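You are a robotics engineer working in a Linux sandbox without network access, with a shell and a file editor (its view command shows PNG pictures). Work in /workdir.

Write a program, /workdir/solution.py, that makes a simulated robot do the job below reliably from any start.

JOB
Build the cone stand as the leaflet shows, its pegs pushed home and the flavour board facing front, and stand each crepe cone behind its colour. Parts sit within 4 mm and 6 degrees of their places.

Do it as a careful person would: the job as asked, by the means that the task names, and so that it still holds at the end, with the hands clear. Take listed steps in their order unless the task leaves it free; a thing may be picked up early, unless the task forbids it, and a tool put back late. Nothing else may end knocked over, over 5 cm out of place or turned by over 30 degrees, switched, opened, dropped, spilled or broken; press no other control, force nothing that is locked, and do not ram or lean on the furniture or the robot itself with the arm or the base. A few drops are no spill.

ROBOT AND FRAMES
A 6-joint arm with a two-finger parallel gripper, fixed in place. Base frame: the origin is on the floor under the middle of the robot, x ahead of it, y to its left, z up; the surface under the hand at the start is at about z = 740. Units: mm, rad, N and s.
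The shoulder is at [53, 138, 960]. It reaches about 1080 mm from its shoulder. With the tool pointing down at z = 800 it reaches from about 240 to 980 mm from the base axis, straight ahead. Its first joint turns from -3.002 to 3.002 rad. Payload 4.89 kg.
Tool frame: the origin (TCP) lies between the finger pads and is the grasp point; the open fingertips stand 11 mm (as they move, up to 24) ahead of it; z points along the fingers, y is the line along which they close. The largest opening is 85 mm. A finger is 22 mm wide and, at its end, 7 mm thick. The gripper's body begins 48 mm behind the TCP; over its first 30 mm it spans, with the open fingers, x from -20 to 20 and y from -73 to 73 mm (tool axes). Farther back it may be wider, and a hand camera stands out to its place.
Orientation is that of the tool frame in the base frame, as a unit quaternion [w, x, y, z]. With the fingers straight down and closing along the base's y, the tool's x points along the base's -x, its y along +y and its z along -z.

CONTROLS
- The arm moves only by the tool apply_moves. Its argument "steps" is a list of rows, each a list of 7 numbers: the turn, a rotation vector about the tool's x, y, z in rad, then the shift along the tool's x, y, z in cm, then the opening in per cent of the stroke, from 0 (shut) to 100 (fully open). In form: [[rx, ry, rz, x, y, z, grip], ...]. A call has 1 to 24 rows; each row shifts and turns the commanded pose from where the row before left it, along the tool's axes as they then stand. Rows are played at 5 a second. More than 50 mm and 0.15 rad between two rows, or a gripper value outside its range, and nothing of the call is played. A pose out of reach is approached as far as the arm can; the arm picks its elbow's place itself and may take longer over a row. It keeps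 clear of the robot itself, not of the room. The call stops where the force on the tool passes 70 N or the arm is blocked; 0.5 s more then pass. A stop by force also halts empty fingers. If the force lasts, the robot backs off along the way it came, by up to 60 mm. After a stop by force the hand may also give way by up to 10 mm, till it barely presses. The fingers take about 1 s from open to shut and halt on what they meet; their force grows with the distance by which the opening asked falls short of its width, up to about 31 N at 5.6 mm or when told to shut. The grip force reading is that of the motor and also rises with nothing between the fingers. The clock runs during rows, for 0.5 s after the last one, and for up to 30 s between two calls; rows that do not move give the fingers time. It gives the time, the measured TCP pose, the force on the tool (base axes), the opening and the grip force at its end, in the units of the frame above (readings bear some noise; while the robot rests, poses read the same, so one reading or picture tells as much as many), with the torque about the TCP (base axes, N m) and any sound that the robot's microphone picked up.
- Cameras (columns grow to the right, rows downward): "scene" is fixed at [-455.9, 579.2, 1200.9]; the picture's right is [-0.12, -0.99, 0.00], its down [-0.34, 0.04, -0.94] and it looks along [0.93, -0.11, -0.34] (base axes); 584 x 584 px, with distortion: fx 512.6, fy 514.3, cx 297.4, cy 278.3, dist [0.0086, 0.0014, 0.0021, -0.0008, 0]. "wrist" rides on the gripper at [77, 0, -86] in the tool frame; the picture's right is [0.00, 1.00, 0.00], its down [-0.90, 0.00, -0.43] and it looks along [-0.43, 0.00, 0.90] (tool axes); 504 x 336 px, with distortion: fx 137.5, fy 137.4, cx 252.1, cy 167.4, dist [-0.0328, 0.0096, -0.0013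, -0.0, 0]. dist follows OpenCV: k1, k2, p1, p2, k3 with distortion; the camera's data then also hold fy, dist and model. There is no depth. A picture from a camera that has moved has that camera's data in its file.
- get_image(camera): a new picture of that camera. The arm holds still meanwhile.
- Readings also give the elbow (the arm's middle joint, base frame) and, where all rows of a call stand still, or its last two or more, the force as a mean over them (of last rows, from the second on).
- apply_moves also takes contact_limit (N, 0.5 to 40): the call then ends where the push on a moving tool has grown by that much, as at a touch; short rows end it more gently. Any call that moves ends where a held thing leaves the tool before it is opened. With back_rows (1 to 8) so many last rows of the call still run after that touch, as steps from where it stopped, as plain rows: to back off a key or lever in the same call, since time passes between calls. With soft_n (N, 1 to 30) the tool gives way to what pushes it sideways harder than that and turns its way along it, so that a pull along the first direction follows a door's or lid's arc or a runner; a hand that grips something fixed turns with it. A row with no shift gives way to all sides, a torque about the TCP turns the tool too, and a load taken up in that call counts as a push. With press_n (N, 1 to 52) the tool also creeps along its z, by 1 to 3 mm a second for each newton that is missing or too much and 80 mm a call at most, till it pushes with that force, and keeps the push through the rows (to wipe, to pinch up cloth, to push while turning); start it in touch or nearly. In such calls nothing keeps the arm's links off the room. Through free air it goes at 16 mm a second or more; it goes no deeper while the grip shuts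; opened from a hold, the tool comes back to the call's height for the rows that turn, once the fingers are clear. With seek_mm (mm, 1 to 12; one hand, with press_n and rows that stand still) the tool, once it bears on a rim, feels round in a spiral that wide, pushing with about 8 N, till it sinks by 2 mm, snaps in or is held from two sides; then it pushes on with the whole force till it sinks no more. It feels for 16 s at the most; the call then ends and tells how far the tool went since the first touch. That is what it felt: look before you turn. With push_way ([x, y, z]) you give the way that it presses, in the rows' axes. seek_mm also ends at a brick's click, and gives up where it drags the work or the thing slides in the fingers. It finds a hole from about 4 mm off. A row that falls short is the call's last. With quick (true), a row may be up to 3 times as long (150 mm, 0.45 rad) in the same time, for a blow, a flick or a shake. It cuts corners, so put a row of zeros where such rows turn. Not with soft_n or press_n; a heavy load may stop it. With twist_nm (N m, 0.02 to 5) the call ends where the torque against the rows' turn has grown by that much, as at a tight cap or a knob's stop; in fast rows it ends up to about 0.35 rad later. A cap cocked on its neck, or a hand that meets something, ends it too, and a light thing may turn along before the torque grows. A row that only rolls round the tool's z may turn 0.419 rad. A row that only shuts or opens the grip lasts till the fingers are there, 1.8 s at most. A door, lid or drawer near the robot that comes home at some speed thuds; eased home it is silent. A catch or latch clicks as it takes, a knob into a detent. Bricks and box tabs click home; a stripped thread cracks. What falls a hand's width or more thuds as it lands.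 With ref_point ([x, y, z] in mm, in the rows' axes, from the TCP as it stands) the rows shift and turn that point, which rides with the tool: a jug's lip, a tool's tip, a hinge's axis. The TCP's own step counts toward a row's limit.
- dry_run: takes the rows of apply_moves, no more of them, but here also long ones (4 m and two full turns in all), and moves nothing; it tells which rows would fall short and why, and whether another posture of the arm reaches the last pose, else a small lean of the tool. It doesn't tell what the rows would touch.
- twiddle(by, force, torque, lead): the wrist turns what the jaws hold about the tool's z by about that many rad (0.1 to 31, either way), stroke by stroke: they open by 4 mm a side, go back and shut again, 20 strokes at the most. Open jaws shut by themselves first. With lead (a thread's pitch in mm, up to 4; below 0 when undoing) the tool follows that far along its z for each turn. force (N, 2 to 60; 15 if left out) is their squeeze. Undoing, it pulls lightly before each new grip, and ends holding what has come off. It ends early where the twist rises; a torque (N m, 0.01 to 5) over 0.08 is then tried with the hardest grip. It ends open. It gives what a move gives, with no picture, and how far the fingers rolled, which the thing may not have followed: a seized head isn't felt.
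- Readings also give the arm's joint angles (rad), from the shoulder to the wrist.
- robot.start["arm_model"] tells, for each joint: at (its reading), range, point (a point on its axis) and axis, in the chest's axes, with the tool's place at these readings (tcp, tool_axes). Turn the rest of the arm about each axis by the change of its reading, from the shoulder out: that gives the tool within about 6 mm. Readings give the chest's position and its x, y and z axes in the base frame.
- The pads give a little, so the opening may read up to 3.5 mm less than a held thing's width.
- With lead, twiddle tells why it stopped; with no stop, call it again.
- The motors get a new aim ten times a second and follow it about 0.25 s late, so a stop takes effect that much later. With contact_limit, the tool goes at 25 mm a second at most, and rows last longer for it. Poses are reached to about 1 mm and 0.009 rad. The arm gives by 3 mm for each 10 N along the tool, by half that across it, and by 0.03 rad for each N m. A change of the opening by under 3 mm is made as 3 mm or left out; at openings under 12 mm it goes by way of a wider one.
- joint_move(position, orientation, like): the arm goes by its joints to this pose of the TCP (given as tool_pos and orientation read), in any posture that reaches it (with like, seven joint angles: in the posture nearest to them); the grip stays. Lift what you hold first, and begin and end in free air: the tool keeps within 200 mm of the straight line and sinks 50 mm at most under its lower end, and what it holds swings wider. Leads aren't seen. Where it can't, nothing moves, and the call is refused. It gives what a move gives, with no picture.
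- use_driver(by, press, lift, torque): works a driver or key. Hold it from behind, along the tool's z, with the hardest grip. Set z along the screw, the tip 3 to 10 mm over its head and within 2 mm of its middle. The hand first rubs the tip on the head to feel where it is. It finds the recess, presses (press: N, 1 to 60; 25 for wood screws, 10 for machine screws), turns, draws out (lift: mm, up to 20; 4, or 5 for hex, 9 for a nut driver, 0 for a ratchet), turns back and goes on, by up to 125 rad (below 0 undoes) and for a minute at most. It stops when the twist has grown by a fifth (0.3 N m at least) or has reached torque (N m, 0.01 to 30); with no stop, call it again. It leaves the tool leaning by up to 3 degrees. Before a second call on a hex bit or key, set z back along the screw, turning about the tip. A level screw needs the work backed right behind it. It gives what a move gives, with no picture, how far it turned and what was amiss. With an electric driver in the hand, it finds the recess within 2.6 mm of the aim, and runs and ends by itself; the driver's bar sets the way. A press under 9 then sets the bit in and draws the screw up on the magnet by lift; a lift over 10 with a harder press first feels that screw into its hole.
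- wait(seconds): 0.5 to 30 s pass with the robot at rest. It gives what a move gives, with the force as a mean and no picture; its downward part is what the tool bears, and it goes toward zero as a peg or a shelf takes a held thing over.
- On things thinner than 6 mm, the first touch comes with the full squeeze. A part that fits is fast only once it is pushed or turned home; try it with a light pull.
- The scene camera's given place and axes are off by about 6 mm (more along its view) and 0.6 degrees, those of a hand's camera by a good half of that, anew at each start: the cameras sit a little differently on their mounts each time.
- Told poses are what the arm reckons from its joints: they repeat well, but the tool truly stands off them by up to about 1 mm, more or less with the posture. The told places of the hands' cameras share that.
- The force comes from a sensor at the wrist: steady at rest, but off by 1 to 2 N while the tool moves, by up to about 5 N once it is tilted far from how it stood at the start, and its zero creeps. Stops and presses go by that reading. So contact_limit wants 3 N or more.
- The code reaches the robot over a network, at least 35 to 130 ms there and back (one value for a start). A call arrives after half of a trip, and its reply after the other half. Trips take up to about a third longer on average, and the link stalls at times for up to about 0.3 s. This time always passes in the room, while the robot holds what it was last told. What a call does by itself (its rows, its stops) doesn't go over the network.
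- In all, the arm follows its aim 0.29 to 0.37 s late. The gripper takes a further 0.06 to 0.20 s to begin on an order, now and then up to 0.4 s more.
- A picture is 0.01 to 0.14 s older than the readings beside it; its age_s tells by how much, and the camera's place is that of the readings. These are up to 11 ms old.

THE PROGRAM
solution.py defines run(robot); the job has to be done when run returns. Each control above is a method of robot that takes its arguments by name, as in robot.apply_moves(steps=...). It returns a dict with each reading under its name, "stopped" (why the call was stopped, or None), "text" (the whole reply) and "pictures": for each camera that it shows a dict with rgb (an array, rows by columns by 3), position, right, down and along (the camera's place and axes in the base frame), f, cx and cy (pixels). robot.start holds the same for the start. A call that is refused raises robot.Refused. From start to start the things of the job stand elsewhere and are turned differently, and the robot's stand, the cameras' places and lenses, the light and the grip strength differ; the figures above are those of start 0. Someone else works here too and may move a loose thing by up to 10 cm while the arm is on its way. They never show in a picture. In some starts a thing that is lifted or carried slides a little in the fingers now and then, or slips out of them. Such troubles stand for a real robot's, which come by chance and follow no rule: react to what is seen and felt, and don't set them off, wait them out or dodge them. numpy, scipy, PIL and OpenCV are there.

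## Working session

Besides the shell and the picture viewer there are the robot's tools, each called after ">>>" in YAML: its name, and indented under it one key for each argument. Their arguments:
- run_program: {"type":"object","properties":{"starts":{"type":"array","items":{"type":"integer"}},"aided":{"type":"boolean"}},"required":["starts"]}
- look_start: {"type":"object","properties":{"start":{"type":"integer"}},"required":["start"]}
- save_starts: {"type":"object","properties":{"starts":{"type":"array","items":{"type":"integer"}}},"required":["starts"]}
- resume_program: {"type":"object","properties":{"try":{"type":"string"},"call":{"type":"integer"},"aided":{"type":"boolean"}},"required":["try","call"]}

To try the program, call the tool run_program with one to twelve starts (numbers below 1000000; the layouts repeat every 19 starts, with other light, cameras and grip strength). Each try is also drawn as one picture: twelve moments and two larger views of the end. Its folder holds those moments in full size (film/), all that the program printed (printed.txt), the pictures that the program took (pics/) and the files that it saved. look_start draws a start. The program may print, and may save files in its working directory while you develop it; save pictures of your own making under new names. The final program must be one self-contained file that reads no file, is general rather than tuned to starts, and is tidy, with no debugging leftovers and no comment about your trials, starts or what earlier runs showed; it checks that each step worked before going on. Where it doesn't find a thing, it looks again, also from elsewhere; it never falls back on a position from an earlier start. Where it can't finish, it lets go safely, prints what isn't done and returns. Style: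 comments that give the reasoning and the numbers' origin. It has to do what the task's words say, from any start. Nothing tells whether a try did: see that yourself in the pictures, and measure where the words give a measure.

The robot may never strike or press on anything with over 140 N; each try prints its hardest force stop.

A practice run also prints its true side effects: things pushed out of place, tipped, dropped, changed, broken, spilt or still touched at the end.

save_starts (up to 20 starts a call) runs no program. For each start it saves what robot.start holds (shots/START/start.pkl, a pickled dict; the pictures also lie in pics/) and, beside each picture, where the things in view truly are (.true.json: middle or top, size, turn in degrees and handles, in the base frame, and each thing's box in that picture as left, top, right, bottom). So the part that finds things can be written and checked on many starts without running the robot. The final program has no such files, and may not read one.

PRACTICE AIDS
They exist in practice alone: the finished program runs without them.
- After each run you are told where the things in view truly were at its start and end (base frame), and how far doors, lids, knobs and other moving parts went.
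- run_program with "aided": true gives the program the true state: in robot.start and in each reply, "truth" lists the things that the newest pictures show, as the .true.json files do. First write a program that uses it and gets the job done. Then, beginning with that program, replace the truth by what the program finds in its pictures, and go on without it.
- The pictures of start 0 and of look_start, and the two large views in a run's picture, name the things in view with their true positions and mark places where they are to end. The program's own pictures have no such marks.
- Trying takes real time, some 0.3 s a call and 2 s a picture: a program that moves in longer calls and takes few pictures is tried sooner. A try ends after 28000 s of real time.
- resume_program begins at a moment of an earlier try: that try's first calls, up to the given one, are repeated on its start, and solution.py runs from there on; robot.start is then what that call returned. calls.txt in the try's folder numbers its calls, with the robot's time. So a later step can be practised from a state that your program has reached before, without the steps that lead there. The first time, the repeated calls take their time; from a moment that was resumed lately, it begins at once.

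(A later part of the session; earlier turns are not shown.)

View /workdir/runs/063_start1014/film.png

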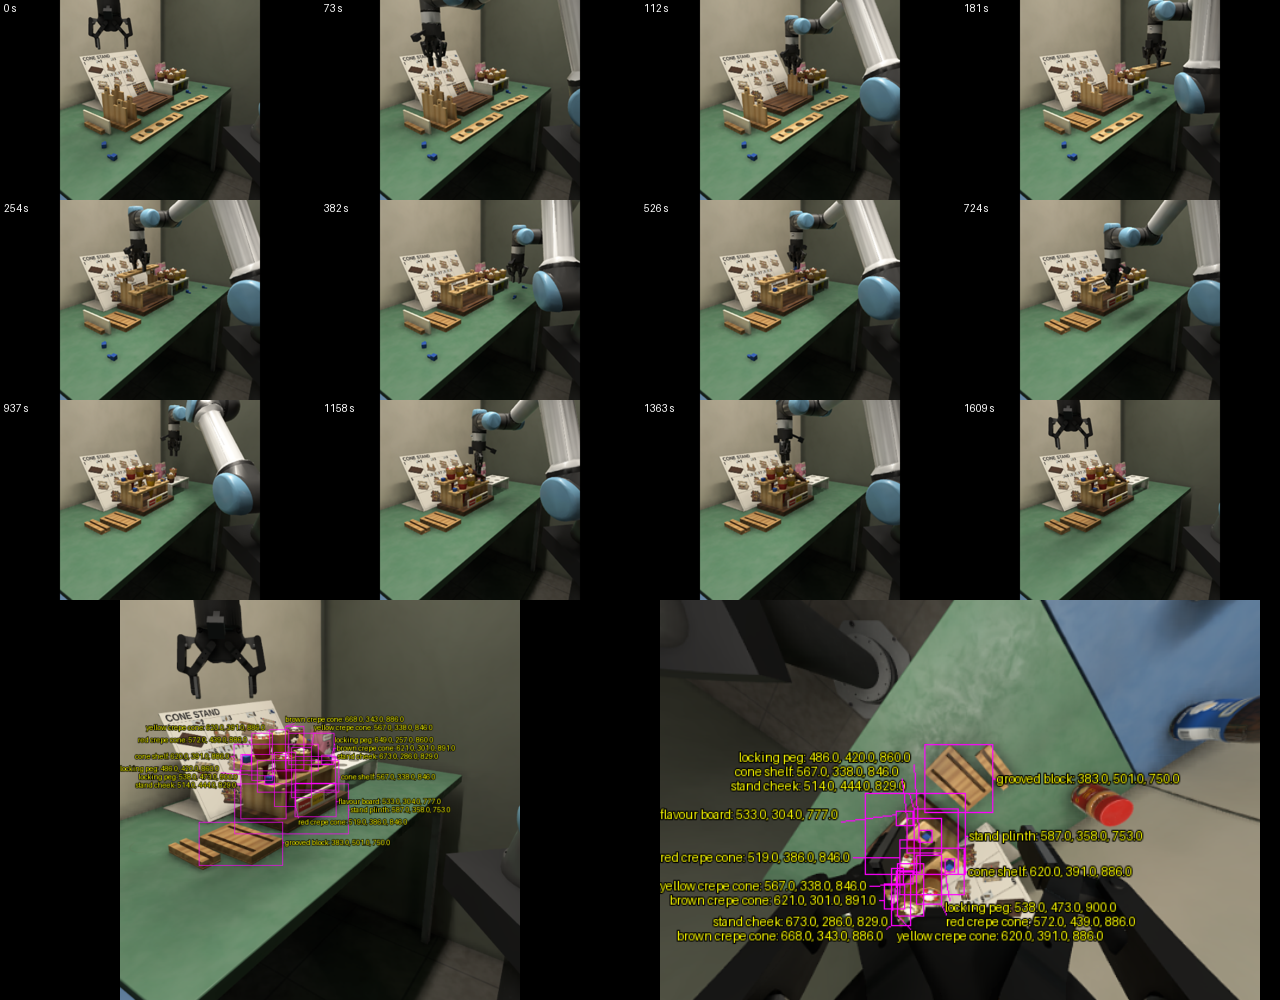

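View /workdir/runs/063_start1021/film.png

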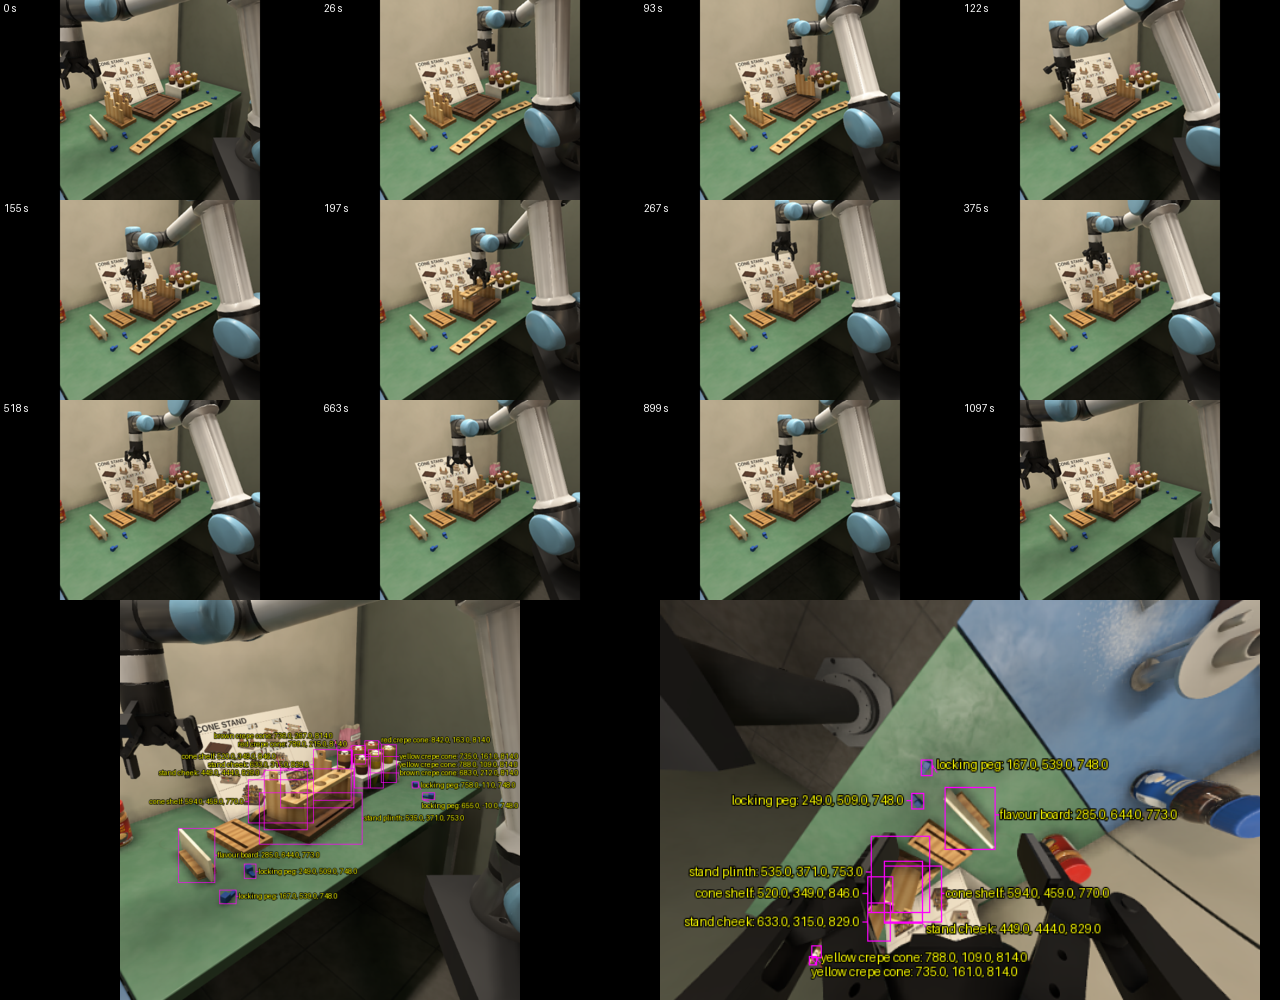

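```bash
cd /workdir && cat src/f_job.py
```

```text
# -------------------------------------------------------------------------------------- job

def slanted(end, rise):
    """Turns a long part about one of its ends so that the other one rises by so much."""
    return pose(end, rise / 2 / (end @ end) * np.cross(UP, end)) @ pose(-end)


class Job(Planner):
    """Takes the parts and puts them in their seats."""
    ATTEMPTS = 12  # for one step; each regrip and each search after a drop counts as one

    # ---------------------------------------------------------------------------- taking

    def choose(self, name, seat):
        """The loose part for this seat: one that has fallen, else the nearest."""
        for thing in self.loose:
            if not thing.known:
                self.search(thing)
        parts = [t for t in self.loose if t.name == name]
        unread = [t for t in parts if not t.colour
                  and (name == "cone" or name == "board" and self.upright(t))]
        if unread:
            place = np.mean([t.place for t in unread], 0)
            views = self.look_around(place, 230 if name == "board" else 300, 130)
            for thing in unread:
                thing.known = self.spot(thing, views)
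            if name == "board":
                self.read_board(unread[0], views)
            else:
                self.read_cones(unread, views)
            trace("colours", *[t.colour for t in unread])
            if not all(t.known and t.colour for t in unread):
                for thing in unread:
                    thing.colour = None
                raise Trouble(f"the colours of the {name} could not be read")
        if name == "cone":
            board = next(t for t in self.built if t.name == "board")
            parts = [t for t in parts
                     if t.colour == board.colour[round(seat[0, 3] / HOLE_PITCH) + 1]]
        if not parts:
            self.survey()
            raise Trouble(f"a {name} is missing")
        return min(parts, key=lambda t: (self.upright(t),
                                         norm(t.place - (self.plinth.at @ seat)[:3, 3])))

    def approach(self, thing, seat):
        """Comes down over the part in two stages, measuring it at each, till it is seen to stay
        where it is. Returns the grip, and the way back from it that clears the part."""
        for _ in range(5):
            grip = self.plan(thing, seat)
            self.arm.opening = grip.opening
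            skin = put(inv(grip.tool), thing.shape.skin)
            back = pose((skin[abs(skin[:, 0]) < 20, 2].min() - 8 - tip_reach(grip.opening)) * UP)
            # Right over the board the camera would see only its edge.
            aside = -40 * thing.at[:3, 1] * (thing.name == "board" and grip.width < 10)
            for height, slack in ((70, 8), (0, 3)):
                before = thing.at @ grip.tool
                view = self.look_from(shifted(before @ back, height * UP + aside))
                if not self.spot(thing, [view]):
                    thing.known = False
                    raise Trouble(f"the {thing.name} is no longer where it was")
                if thing.name == "cone" and not thing.colour:
                    raise Trouble("the cones have been moved")
                if norm(put(thing.at @ grip.tool, X * 30) - put(before, X * 30)) > slack:
                    break
            else:
                return grip, back
        raise Trouble(f"the {thing.name} could not be measured")

    def close(self, grip):
        """Closes the fingers and returns their width. A cone is felt for in steps, each from
        open, as the jaws leave out small changes. 1.1 N holds it without sliding; the nearer
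        the opening comes to the one that would crush it, the less force is made do with."""
        arm = self.arm
        if not grip.shut:
            return arm.grip(0)
        for more, enough in ((.7, 1.8), (.3, 1.1), (.1, .9), (-.1, .5)):
            arm.grip(grip.shut + more)
            trace("closing", arm.opening, arm.width, arm.reading["gripper_force"])
            if arm.reading["gripper_force"] >= enough:
                return arm.width
            arm.grip(grip.opening)
        return arm.grip(grip.shut - .3)

    def shove(self, shelf):
        """Pushes a shelf over from its edge. Tells whether the hand had room for it."""
        arm, way = self.arm, self.plan_shove(shelf)
        if not way:
            return False
        tool, stroke = way
        arm.opening = 0.
        self.travel(shifted(tool, 50 * UP))
        shelf.known = False
        # A shelf tips at under 1 N, so 4 N means that it has met something.
        if arm.go(tool, step=5, contact_limit=4):
            arm.go(shifted(tool, stroke), step=5, contact_limit=4)
        arm.by(pose(50 * UP - 3 * stroke / norm(stroke)), step=10)
        return True

    def take(self, thing, seat):
        arm = self.arm
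        grip, back = self.approach(thing, seat)
        tool = thing.at @ grip.tool
        thing.known = False  # till it is held, as the fingers may upset it
        self.failures.append(tool)  # likewise
        arm.move(tool @ back, step=20)
        if not arm.go(tool, step=5, contact_limit=6):
            if norm((arm.at - tool)[:3, 3]) > 3:
                raise Trouble(f"the fingers met something on their way to the {thing.name}")
            arm.by(pose(2 * UP))  # off the table: the fingertips advance as they shut
        width = self.close(grip)
        trace("gripped", width, arm.reading["gripper_force"], arm.force)
        if not grip.width - 2.5 < width < grip.widest:
            raise Trouble(f"the fingers missed the {thing.name}")
        self.loose.remove(thing)
        left_behind = thing.copy()
        self.held, self.grip, self.hold = thing, grip, inv(arm.at) @ thing.at
        self.square()
        thing.known, thing.sunk, arm.least_width = True, 0., grip.width - 2.6
        arm.move(shifted(arm.aim, min(LIFTS[thing.name], 80) * UP), step=10)
        trace("lifted", arm.width, arm.force)
        # A cone is held too lightly for the fingers to feel whether it has come along.
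        view = self.look()
        if not self.see_held(view) and agreement([left_behind], [view], self.things) > SURE:
            raise Dropped(f"the {thing.name} has stayed behind")
        self.failures.pop()

    def release(self, known):
        """Books the held part as loose, at the pose in which it left the fingers."""
        thing, self.held, self.arm.least_width = self.held, None, -np.inf
        thing.at, thing.known = self.arm.at @ self.hold, known
        self.loose.append(thing)
        return thing

    def let_go(self, known=True):
        self.release(known)
        self.arm.grip(self.grip.widest + 3.5)
        self.arm.move(self.arm.aim @ pose((self.grip.pads[2, 3] - 57) * UP), step=8)

    def turn_over(self):
        """Turns the shelf that has just been lifted by its end. That takes under 6 N."""
        shelf = shifted(self.arm.aim, -LIFTS["shelf"] * UP) @ inv(END_GRIP.tool)
        for tool in list(tumbling(shelf))[1:]:
            free = self.arm.go(tool, step=10, contact_limit=15)
            trace("tumble", free, self.arm.at[2, 3], self.arm.width, self.arm.force, self.arm.torque)
            if not free:
                break
        self.hold = inv(self.arm.at) @ shelf @ pose(SHELF_THICK * UP, np.pi * Y)
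        self.let_go(known=False)

    def set_down(self, at):
        """Puts the held part down for the time being. It is looked at anew before it is used."""
        # A cone that goes back into the tray starts with its tip over its hole.
        above = shifted(at, (90 if self.held.name == "cone" and lean_of(at) < .1 else 25) * UP)
        self.failures.append(at @ inv(self.hold))  # till it has worked
        self.see_held(self.look_from(above @ inv(self.hold)))
        self.bring(above, step=10)
        if self.bring(shifted(at, 8 * UP), step=5, contact_limit=3):
            self.poke(shifted(at, -12 * UP * (self.held.name != "cone")), 3)
        self.arm.by(pose(self.arm.force.clip(0, 3) * UP / 3))
        self.failures.pop()
        self.let_go(known=False)

    # --------------------------------------------------------------------------- placing

    def tool_for(self, seat, offset=(0, 0, 0)):
        """The tool pose that puts the held part at the seat, plus an offset in the stand's axes."""
        return self.plinth.at @ pose(offset) @ seat @ inv(self.hold)

    def miss(self, seat):
        """How far the held part stands from its seat, in the stand's axes."""
        return (inv(self.plinth.at) @ self.arm.at @ self.hold - seat)[:3, 3]

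    def hover(self, seat, offset):
        """Brings the held part near its seat, and measures both till neither changes."""
        for extra in (40, 0, 0, 0, 0):
            goal = self.tool_for(seat, offset + extra * UP)
            if goal[2, 2] > -.5:
                raise Trouble(f"the {self.held.name} has swung in the fingers")
            view = self.look_from(goal)
            self.see_held(view)
            if not self.see_stand([view]):
                self.see_stand(self.look_around(self.plinth.place, 440))
            elif not extra and norm((self.tool_for(seat, offset) - goal)[:3, 3]) < 1.5:
                return
        raise Trouble(f"the {self.held.name} could not be lined up")

    def bring(self, at, **options):
        """Moves the held part to this pose."""
        return self.arm.by(at @ inv(self.arm.at @ self.hold), **options)

    def poke(self, at, limit=4):
        """Moves the held part slowly to this pose, and tells whether it met nothing."""
        return self.bring(at, step=1.5, contact_limit=limit)

    def expect(self, seat, slack=4):
        """Checks that the held part has come to rest at its seat."""
        trace("after", self.miss(seat), self.arm.force, self.arm.torque)
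        if norm(self.miss(seat)) > slack:
            self.arm.by(pose(35 * UP), step=4)
            raise Trouble(f"the {self.held.name} did not go home")

    def near_end(self, end):
        """Of the held part's two ends, the one toward the camera."""
        return max(end, -end, key=lambda e: put(self.hold, e)[0])

    def dip(self, start, end, by):
        """Centres the held part's lower end at its start pose, and lowers it from there."""
        arm = self.arm
        if not self.bring(shifted(start, 6 * UP), step=5, contact_limit=5):
            trace("DIP STOPPED", self.held.name, arm.force)
            return False
        arm.centre(put(self.hold, end), put(start, end))
        trace("centred", put(inv(start) @ arm.at @ self.hold, end) - end, turn_of(inv(start) @ arm.at @ self.hold))
        return self.poke(shifted(arm.at @ self.hold, by))

    def find_groove(self, seat, lean, end, short, across, line_up):
        """Dips one corner of a plate into its groove, so far short of the groove's end. The
        groove is 1.2 mm wider than the plate, so tries 0.8 mm apart can't step over it.
        Returns the pose in which the plate's foot is level with the rim."""
        for i, side in enumerate((0, .8, -.8, 1.6, -1.6, 2.4, -2.4, 3.2, -3.2)):
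            if i == 0 or i % 2:  # a landing on the rim may shift the plate in the fingers
                line_up()
            rim = self.plinth.at @ seat @ pose(side * across + GROOVE_DEPTH * UP, lean)
            start = rim @ pose(5 * UP - short * end / norm(end)) @ slanted(end, 15)
            if self.dip(start, end, -(9.5 if norm(lean) else 12) * rim[:3, 2]):
                return rim
            self.arm.by(pose(12 * UP), step=4)
        raise Trouble(f"the {self.held.name} did not find its groove")

    def set_cheek(self, seat):
        """One corner first, then to that end of the groove, then level and down."""
        rim = self.find_groove(seat, 0 * X, 70 * Y, 4.5, X,
                               lambda: self.hover(seat, (GROOVE_DEPTH + 14) * UP))
        self.bring(rim @ pose(.8 * Y - 7 * UP) @ slanted(70 * Y, 13), step=2)
        trace("wall", self.miss(seat), self.arm.force, self.arm.torque)
        self.poke(rim @ pose(1.2 * Y - 8 * UP), 6)
        self.poke(rim @ pose(-(GROOVE_DEPTH + 6) * UP), 8)
        self.expect(seat)

    def set_shelf(self, seat):
        """Onto one tenon after the other: the cheeks have play in their grooves, so the first
        one leans along when the second slot is brought over its tenon."""
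        end = self.near_end(CHEEK_X * X)
        firsts, seconds = [0, .7, -.7, 1.4, -1.4], [0, .7, -.7, 1.4, -1.4]
        while firsts and seconds:
            self.hover(seat, (TENON_HEIGHT + 14) * UP + 55 * np.sign(seat[1, 3]) * Y)
            top = self.plinth.at @ seat @ pose(TENON_HEIGHT * UP)
            second = top @ pose(seconds[0] * X)
            hold = self.hold
            if not (self.dip(top @ pose((firsts[0], 0, 3)) @ slanted(end, 9), end, -9 * UP)
                    and self.has_kept(hold)):
                firsts.pop(0)
            elif not (self.poke(second @ pose(-6 * UP) @ slanted(end, 9))
                      and self.poke(second @ pose(-7 * UP)) and self.has_kept(hold)):
                seconds.pop(0)
            else:
                self.poke(top @ pose(-(TENON_HEIGHT + 5) * UP), 8)
                return self.expect(seat)
            self.arm.by(pose(14 * UP), step=4)
        raise Trouble("the shelf did not find its tenons")

    def has_kept(self, hold):
        """A shelf whose end lands on a tenon turns in the pads before the force stops the move:
        by about 0.04 rad, where one that only rubs on the tenon turns by 0.01 at most."""
        self.see_held(self.look())
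        return norm(turn_of(inv(hold) @ self.hold)) < .02

    def set_peg(self, seat):
        """Feels for the shelf with the peg, and slides it along the shelf till it binds. Its
        shank is 21 mm long, so it starts 25 mm out."""
        arm, out = self.arm, seat[:3, 0]
        self.hover(seat, 27 * out + 14 * UP)
        if self.poke(self.plinth.at @ pose(25 * out - 8 * UP) @ seat, 3):
            arm.by(pose(self.plinth.at[:3, :3] @ (8 * out)), step=4)
            raise Trouble("the peg did not meet the shelf")
        height = self.miss(seat)[2]
        trace("height", height)
        self.hold = self.hold @ pose(-height * UP)
        pads = self.grip.pads[:3, 3]
        arm.centre(pads, put(self.tool_for(seat, 25 * out + .5 * UP), pads))
        # The stand begins to slide at about 6 N.
        self.poke(self.plinth.at @ pose(-1 * out + .5 * UP) @ seat, 4)
        trace("pushed", self.miss(seat))
        if self.miss(seat) @ out > 19:
            arm.by(pose(self.plinth.at[:3, :3] @ (12 * out)), step=3)
            raise Trouble("the peg did not enter its hole")

    def regrip_board(self):
        """Seen edge-on, the board doesn't show whether it has slid or swung in the fingers. So it
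        is pressed level on the front shelf, and gripped anew while it stands there."""
        arm = self.arm
        self.hover(LEDGE, 40 * UP)
        if self.bring(self.plinth.at @ pose(-8 * UP) @ LEDGE, step=3, contact_limit=12):
            raise Trouble("the board did not meet the shelf")
        trace("felt", self.miss(LEDGE), arm.force, arm.torque)
        arm.grip(self.grip.widest + 3.5)
        arm.go(self.tool_for(LEDGE), step=3, rest=1, contact_limit=6)
        arm.grip(0)
        self.hold = inv(arm.at) @ self.plinth.at @ LEDGE
        self.square()
        arm.move(shifted(arm.aim, 20 * UP), step=8)

    def set_board(self, seat):
        """Leaning, the board goes 4.5 mm into its groove, where it stands by itself. A swing may
        have shifted it lengthwise by 10 mm, so the groove's end is felt for."""
        def line_up():
            self.regrip_board()
            self.hover(seat, (GROOVE_DEPTH + 14) * UP - 20 * Y)

        end = self.near_end(90 * X)
        rim = self.find_groove(seat @ pose(-.45 * Y), LEAN, end, 14, Y, line_up)
        way, along = end / norm(end), -np.inf
        for _ in range(3):  # rubbing can end the move too, but hardly twice at one place
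            self.bring(rim @ pose(10 * way - 4.5 * UP) @ slanted(end, 13), step=1.05,
                       contact_limit=3)
            last, along = along, (put(inv(rim) @ self.arm.at @ self.hold, end) - end) @ way
            trace("wall", along, self.miss(seat), self.arm.force, self.arm.torque)
            if not last + 1.5 < along < -1.5:
                break
        self.poke(rim @ pose((along + .9) * way - 4.5 * UP), 6)
        trace("in", self.miss(seat), self.arm.force, self.arm.torque)

    def set_cone(self, seat):
        """The tip has 16 mm to spare all round, and the cone centres itself as it sinks."""
        self.hover(seat, (CONE_SINKS + 12) * UP)
        self.arm.move(self.tool_for(seat, 25 * UP), step=8, contact_limit=3)
        self.see_held(self.look())
        self.poke(self.plinth.at @ pose(-1 * UP) @ seat, 3)
        self.expect(seat, 7)

    # ------------------------------------------------------------- pressing and checking

    def flat_hand(self, seat):
        """A function that gives the pose of the hand at a seat, with its fingertips at a point
        of the seat's frame and closing along its x, the way round that suits the last joint."""
        def tool(tips, width=0, yaw=QUARTER):
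            return self.plinth.at @ seat @ Grip(0, width, tips, yaw).tool

        if abs(self.arm.posture(tool(0 * X))[1]) < 2.6:
            return tool
        return lambda tips, width=0: tool(tips, width, -QUARTER)

    def press_peg(self, peg, seat):
        """The stand is too light to take the push, so the fingers pinch the peg's head against
        the tenon. They pass over the shank, and follow the middle of what is between them.
        The peg is home when their opening is that of head and tenon together."""
        arm, tool, home = self.arm, self.flat_hand(seat), PEG_HEAD[1] - PEG_HEAD[0] + 9
        proud = max((inv(self.plinth.at @ seat) @ peg.at)[0, 3], 0)

        def pinch(proud):
            return tool((PEG_HEAD[1] + (proud - home) / 2, 0, 9.5), home)

        arm.opening = home + proud + 14
        self.see_stand([self.look_from(shifted(pinch(proud), 25 * UP))])
        arm.move(shifted(pinch(proud), 15 * UP), step=10)
        arm.move(pinch(proud), step=3, contact_limit=6)
        for left in np.linspace(proud, 0, int(proud / 3.5) + 2):
            arm.opening = home + left
            arm.move(pinch(left), rest=2)
        width = arm.grip(0)
        trace("pinched", proud, width, arm.reading["gripper_force"], arm.force)
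        arm.grip(width + 10)
        arm.move(shifted(arm.aim, 30 * UP), step=10)
        return abs(width - home) < 2.5

    def press_board(self, board, seat):
        """With shut fingers, pushes the board upright so that it sinks, and presses on both of
        its ends to feel their height. An end that rides on the rim is pushed off it."""
        arm, tool, top = self.arm, self.flat_hand(seat), BOARD_HEIGHT

        def nudge(start, end):
            self.travel(tool((*start, top + 30)))
            arm.move(tool((*start, top + 3)), step=5, contact_limit=4)
            arm.go(tool((*end, top + 3)), step=2, contact_limit=4)
            arm.move(tool((*np.add(start, end) / 2, top + 30)), step=8)

        def height(x):
            arm.move(tool((x, -9, top + 30)), step=15)
            if arm.go(tool((x, -9, top + 8)), step=5, contact_limit=4):
                arm.go(tool((x, -9, top - 4)), step=2, contact_limit=6)
            felt = (arm.at - tool((x, -9, top)))[2, 3]
            arm.move(tool((x, -9, top + 30)), step=10)
            return felt

        arm.opening = 0.
        self.see_stand([self.look_from(tool((0, -36, top + 60)))])
        # A finger is 22 mm wide, and the two are 14 mm thick together.
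        nudge((0, -36), (0, -16.5))
        for _ in range(2):
            left, right = height(-60), height(60)
            trace("board top", left, right)
            if abs(left - right) < 5:
                break
            side = np.sign(right - left)
            trace("BOARD HIGH", left, right)
            nudge((side * 122, -9), (side * 96.5, -9))
        return max(abs(left), abs(right)) < 2.5

    def check(self, thing, seat):
        """Whether a part that needs no push is in its seat. One picture is unsure along its line
        of sight, so a doubt is settled from four sides."""
        views = [self.look_from(shifted(self.arm.aim, 15 * UP))]
        self.see_stand(views)
        return self.sits(thing, seat, views) or self.sits(thing, seat, self.look_stand_over())

    def look_stand_over(self):
        views = self.look_around(self.plinth.place, 400)
        self.see_stand(views)
        return views

    def sits(self, thing, seat, views):
        """Whether the part is seen in its seat."""
        trial, others = thing.copy(self.plinth.at @ seat), self.without(thing)
        unmoved = agreement([trial], views, others)
        score = fit([trial], views, others, (3, 3, 3, .03, .03, .03), frame=level(trial.middle))
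        shift, turn = trial.offset(self.plinth.at @ seat)
        trace("sits", unmoved, score, shift, turn)
        shift[2] /= thing.shape.rough  # seen from above, a cone's height is unsure
        return unmoved > max(SEEN, score - .1) or score > SEEN and norm(shift) < 4.5 and turn < .09

    def nearly_seated(self, thing, seat):
        """Whether a loose part lies so near its seat that at most a push is lacking."""
        shift, turn = thing.offset(self.plinth.at @ seat)
        middle, slack, slant = {"peg": ((8.5, 0, 0), (11, 2.5, 3), .15),
                                "board": ((0, -2, 7), (25, 12, 9), .4)}.get(thing.name, (0, 3, .08))
        return turn < slant and all(abs(shift @ (self.plinth.at @ seat)[:3, :3] - middle) < slack)

    def unbuild(self, thing):
        trace("UNBUILD", thing.name)
        self.built.remove(thing)
        self.loose.append(thing)
        thing.known = False

    def review(self):
        """Looks the stand over, and takes back steps whose parts have been upset. Only those of
        the kind that came last can be: the others are held by what came after them."""
        exposed = [t for t in self.built
                   if t.name == self.built[-1].name and t.name in ("cheek", "shelf", "cone")]
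        if exposed:
            views = self.look_stand_over()
            for thing in exposed:
                if not self.sits(thing, STEPS[thing.step][1], views):
                    self.unbuild(thing)

    # ----------------------------------------------------------------------------- steps

    def open_steps(self):
        return sorted(set(range(len(STEPS))) - {thing.step for thing in self.built})

    def attempt(self, step):
        """Brings a part to this step's seat, or to a stop on its way there."""
        name, seat = STEPS[step]
        thing = self.held or self.choose(name, seat)
        if not self.held and thing.on_edge and self.shove(thing):
            return
        if self.held or not self.nearly_seated(thing, seat):
            if not self.held:
                self.take(thing, seat)
            if self.grip is END_GRIP:
                return self.turn_over()
            seat, stop = self.destination(seat)
            if seat is None:
                return self.set_down(stop)
            getattr(self, "set_" + name)(seat)
            self.let_go()
        self.loose.remove(thing)
        self.built.append(thing)
        thing.step, done = step, False
        try:
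            done = getattr(self, "press_" + name, self.check)(thing, seat)
        finally:
            if done:
                thing.at = self.plinth.at @ seat
            else:
                self.unbuild(thing)

    def recover(self, trouble):
        """Gets the hand clear after a failed attempt."""
        arm = self.arm
        if isinstance(trouble, Dropped) and self.held:
            if self.held.name != "cone" or not self.see_held(self.look()):
                thing = self.release(known=False)
                thing.at = shifted(thing.at, (self.table - thing.skin[:, 2].min()) * UP)
        if not self.held and self.gaps(arm.at, arm.width, arm.width, self.obstacles()).min() < 60:
            arm.grip(min(arm.width + 8, 85))
            arm.go(arm.pulled_in(shifted(arm.aim @ pose(-30 * UP), 60 * UP)), step=15)

    def build(self):
        """Works through the open steps, and looks the stand over after a drop and at the end."""
        self.survey()
        attempts, reviews, trouble = [0] * len(STEPS), 0, None
        while self.open_steps():
            step = self.open_steps()[0]
            attempts[step] += 1
            if attempts[step] > self.ATTEMPTS:
                raise Trouble(f"the {STEPS[step][0]} could not be put in its place")
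            try:
                if trouble:
                    last, trouble = trouble, None
                    self.recover(last)
                    if isinstance(last, Dropped):
                        self.review()
                        step = self.open_steps()[0]
                self.attempt(step)
                if not self.open_steps() and reviews < 2:
                    reviews += 1
                    self.review()
            except Trouble as error:
                trace("DROPPED" if isinstance(error, Dropped) else "TROUBLE", STEPS[step][0], error, self.arm.at[:3, 3])
                print(f"Setback: {error}.")
                trouble = error

    def withdraw(self):
        """Puts down what is still held, and takes the hand back to where it began."""
        try:
            self.recover(None)
            if self.held:
                holes = [at for at in self.holes if self.held.name == "cone"
                         and not self.is_taken(self.held.copy(at))]
                self.set_down(self.easiest(self.held, holes[0], self.grip, self.obstacles(),
                                           tool=inv(self.hold))[1] if holes else self.as_it_hangs())
            self.travel(tool_pose(self.arm.robot.start))
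        except Trouble as trouble:
            self.recover(trouble)


def run(robot):
    job = Job(robot)
    for stage in (job.build, job.withdraw):
        try:
            stage()
        except Exception as error:  # whatever ends the job, the hand still has to get clear
            trace("STOPPED", __import__("traceback").format_exc())
            print(f"Stopped early: {error}.")
    lacking = [STEPS[step][0] for step in job.open_steps()]
    print(f"Not in place: {', '.join(lacking)}." if lacking else "The stand is built and filled.")
```

```bash
cd /workdir && wc -l runs/063_start1014/calls.txt && grep -n "stopped\|contact_limit" runs/063_start1014/calls.txt | tail -5 | cut -c1-250; tail -130 runs/063_start1014/calls.txt | cut -c1-160 | head -70
```

```text
740 runs/063_start1014/calls.txt
611 1198.3 s get_image
612 1199.8 s apply_moves
613 1205.4 s apply_moves
614 1206.7 s apply_moves
615 1206.8 s get_image
616 1210.3 s apply_moves
617 1210.4 s get_image
618 1213.9 s apply_moves
619 1214.0 s get_image
620 1217.5 s apply_moves
621 1217.6 s get_image
622 1225.0 s apply_moves
623 1228.3 s apply_moves
624 1228.4 s get_image
625 1231.9 s apply_moves
626 1232.0 s get_image
627 1235.5 s apply_moves
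628 1235.6 s get_image
629 1239.2 s apply_moves
630 1239.2 s get_image
631 1250.7 s apply_moves
632 1250.7 s get_image
633 1253.1 s apply_moves
634 1253.1 s get_image
635 1255.5 s apply_moves
636 1255.5 s get_image
637 1258.1 s apply_moves
638 1258.2 s get_image
639 1260.1 s apply_moves
640 1260.2 s get_image
641 1263.3 s apply_moves
642 1263.4 s get_image
643 1266.3 s apply_moves
644 1266.4 s get_image
645 1278.7 s apply_moves
646 1278.8 s get_image
647 1282.4 s apply_moves
648 1282.4 s get_image
649 1285.8 s apply_moves
650 1287.1 s apply_moves
651 1287.2 s get_image
652 1288.3 s apply_moves
653 1291.9 s apply_moves
654 1291.9 s get_image
655 1327.5 s apply_moves
656 1330.8 s apply_moves
657 1330.9 s get_image
658 1334.4 s apply_moves
659 1334.5 s get_image
660 1338.0 s apply_moves
661 1338.1 s get_image
662 1341.6 s apply_moves
663 1341.7 s get_image
664 1352.5 s apply_moves
665 1355.6 s apply_moves
666 1355.7 s get_image
667 1359.2 s apply_moves
668 1359.3 s get_image
669 1362.8 s apply_moves
670 1362.9 s get_image
671 1366.5 s apply_moves
672 1366.5 s get_image
673 1378.9 s apply_moves
674 1379.0 s get_image
675 1381.3 s apply_moves
676 1381.4 s get_image
677 1383.7 s apply_moves
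678 1383.8 s get_image
679 1386.3 s apply_moves
680 1386.4 s get_image
```

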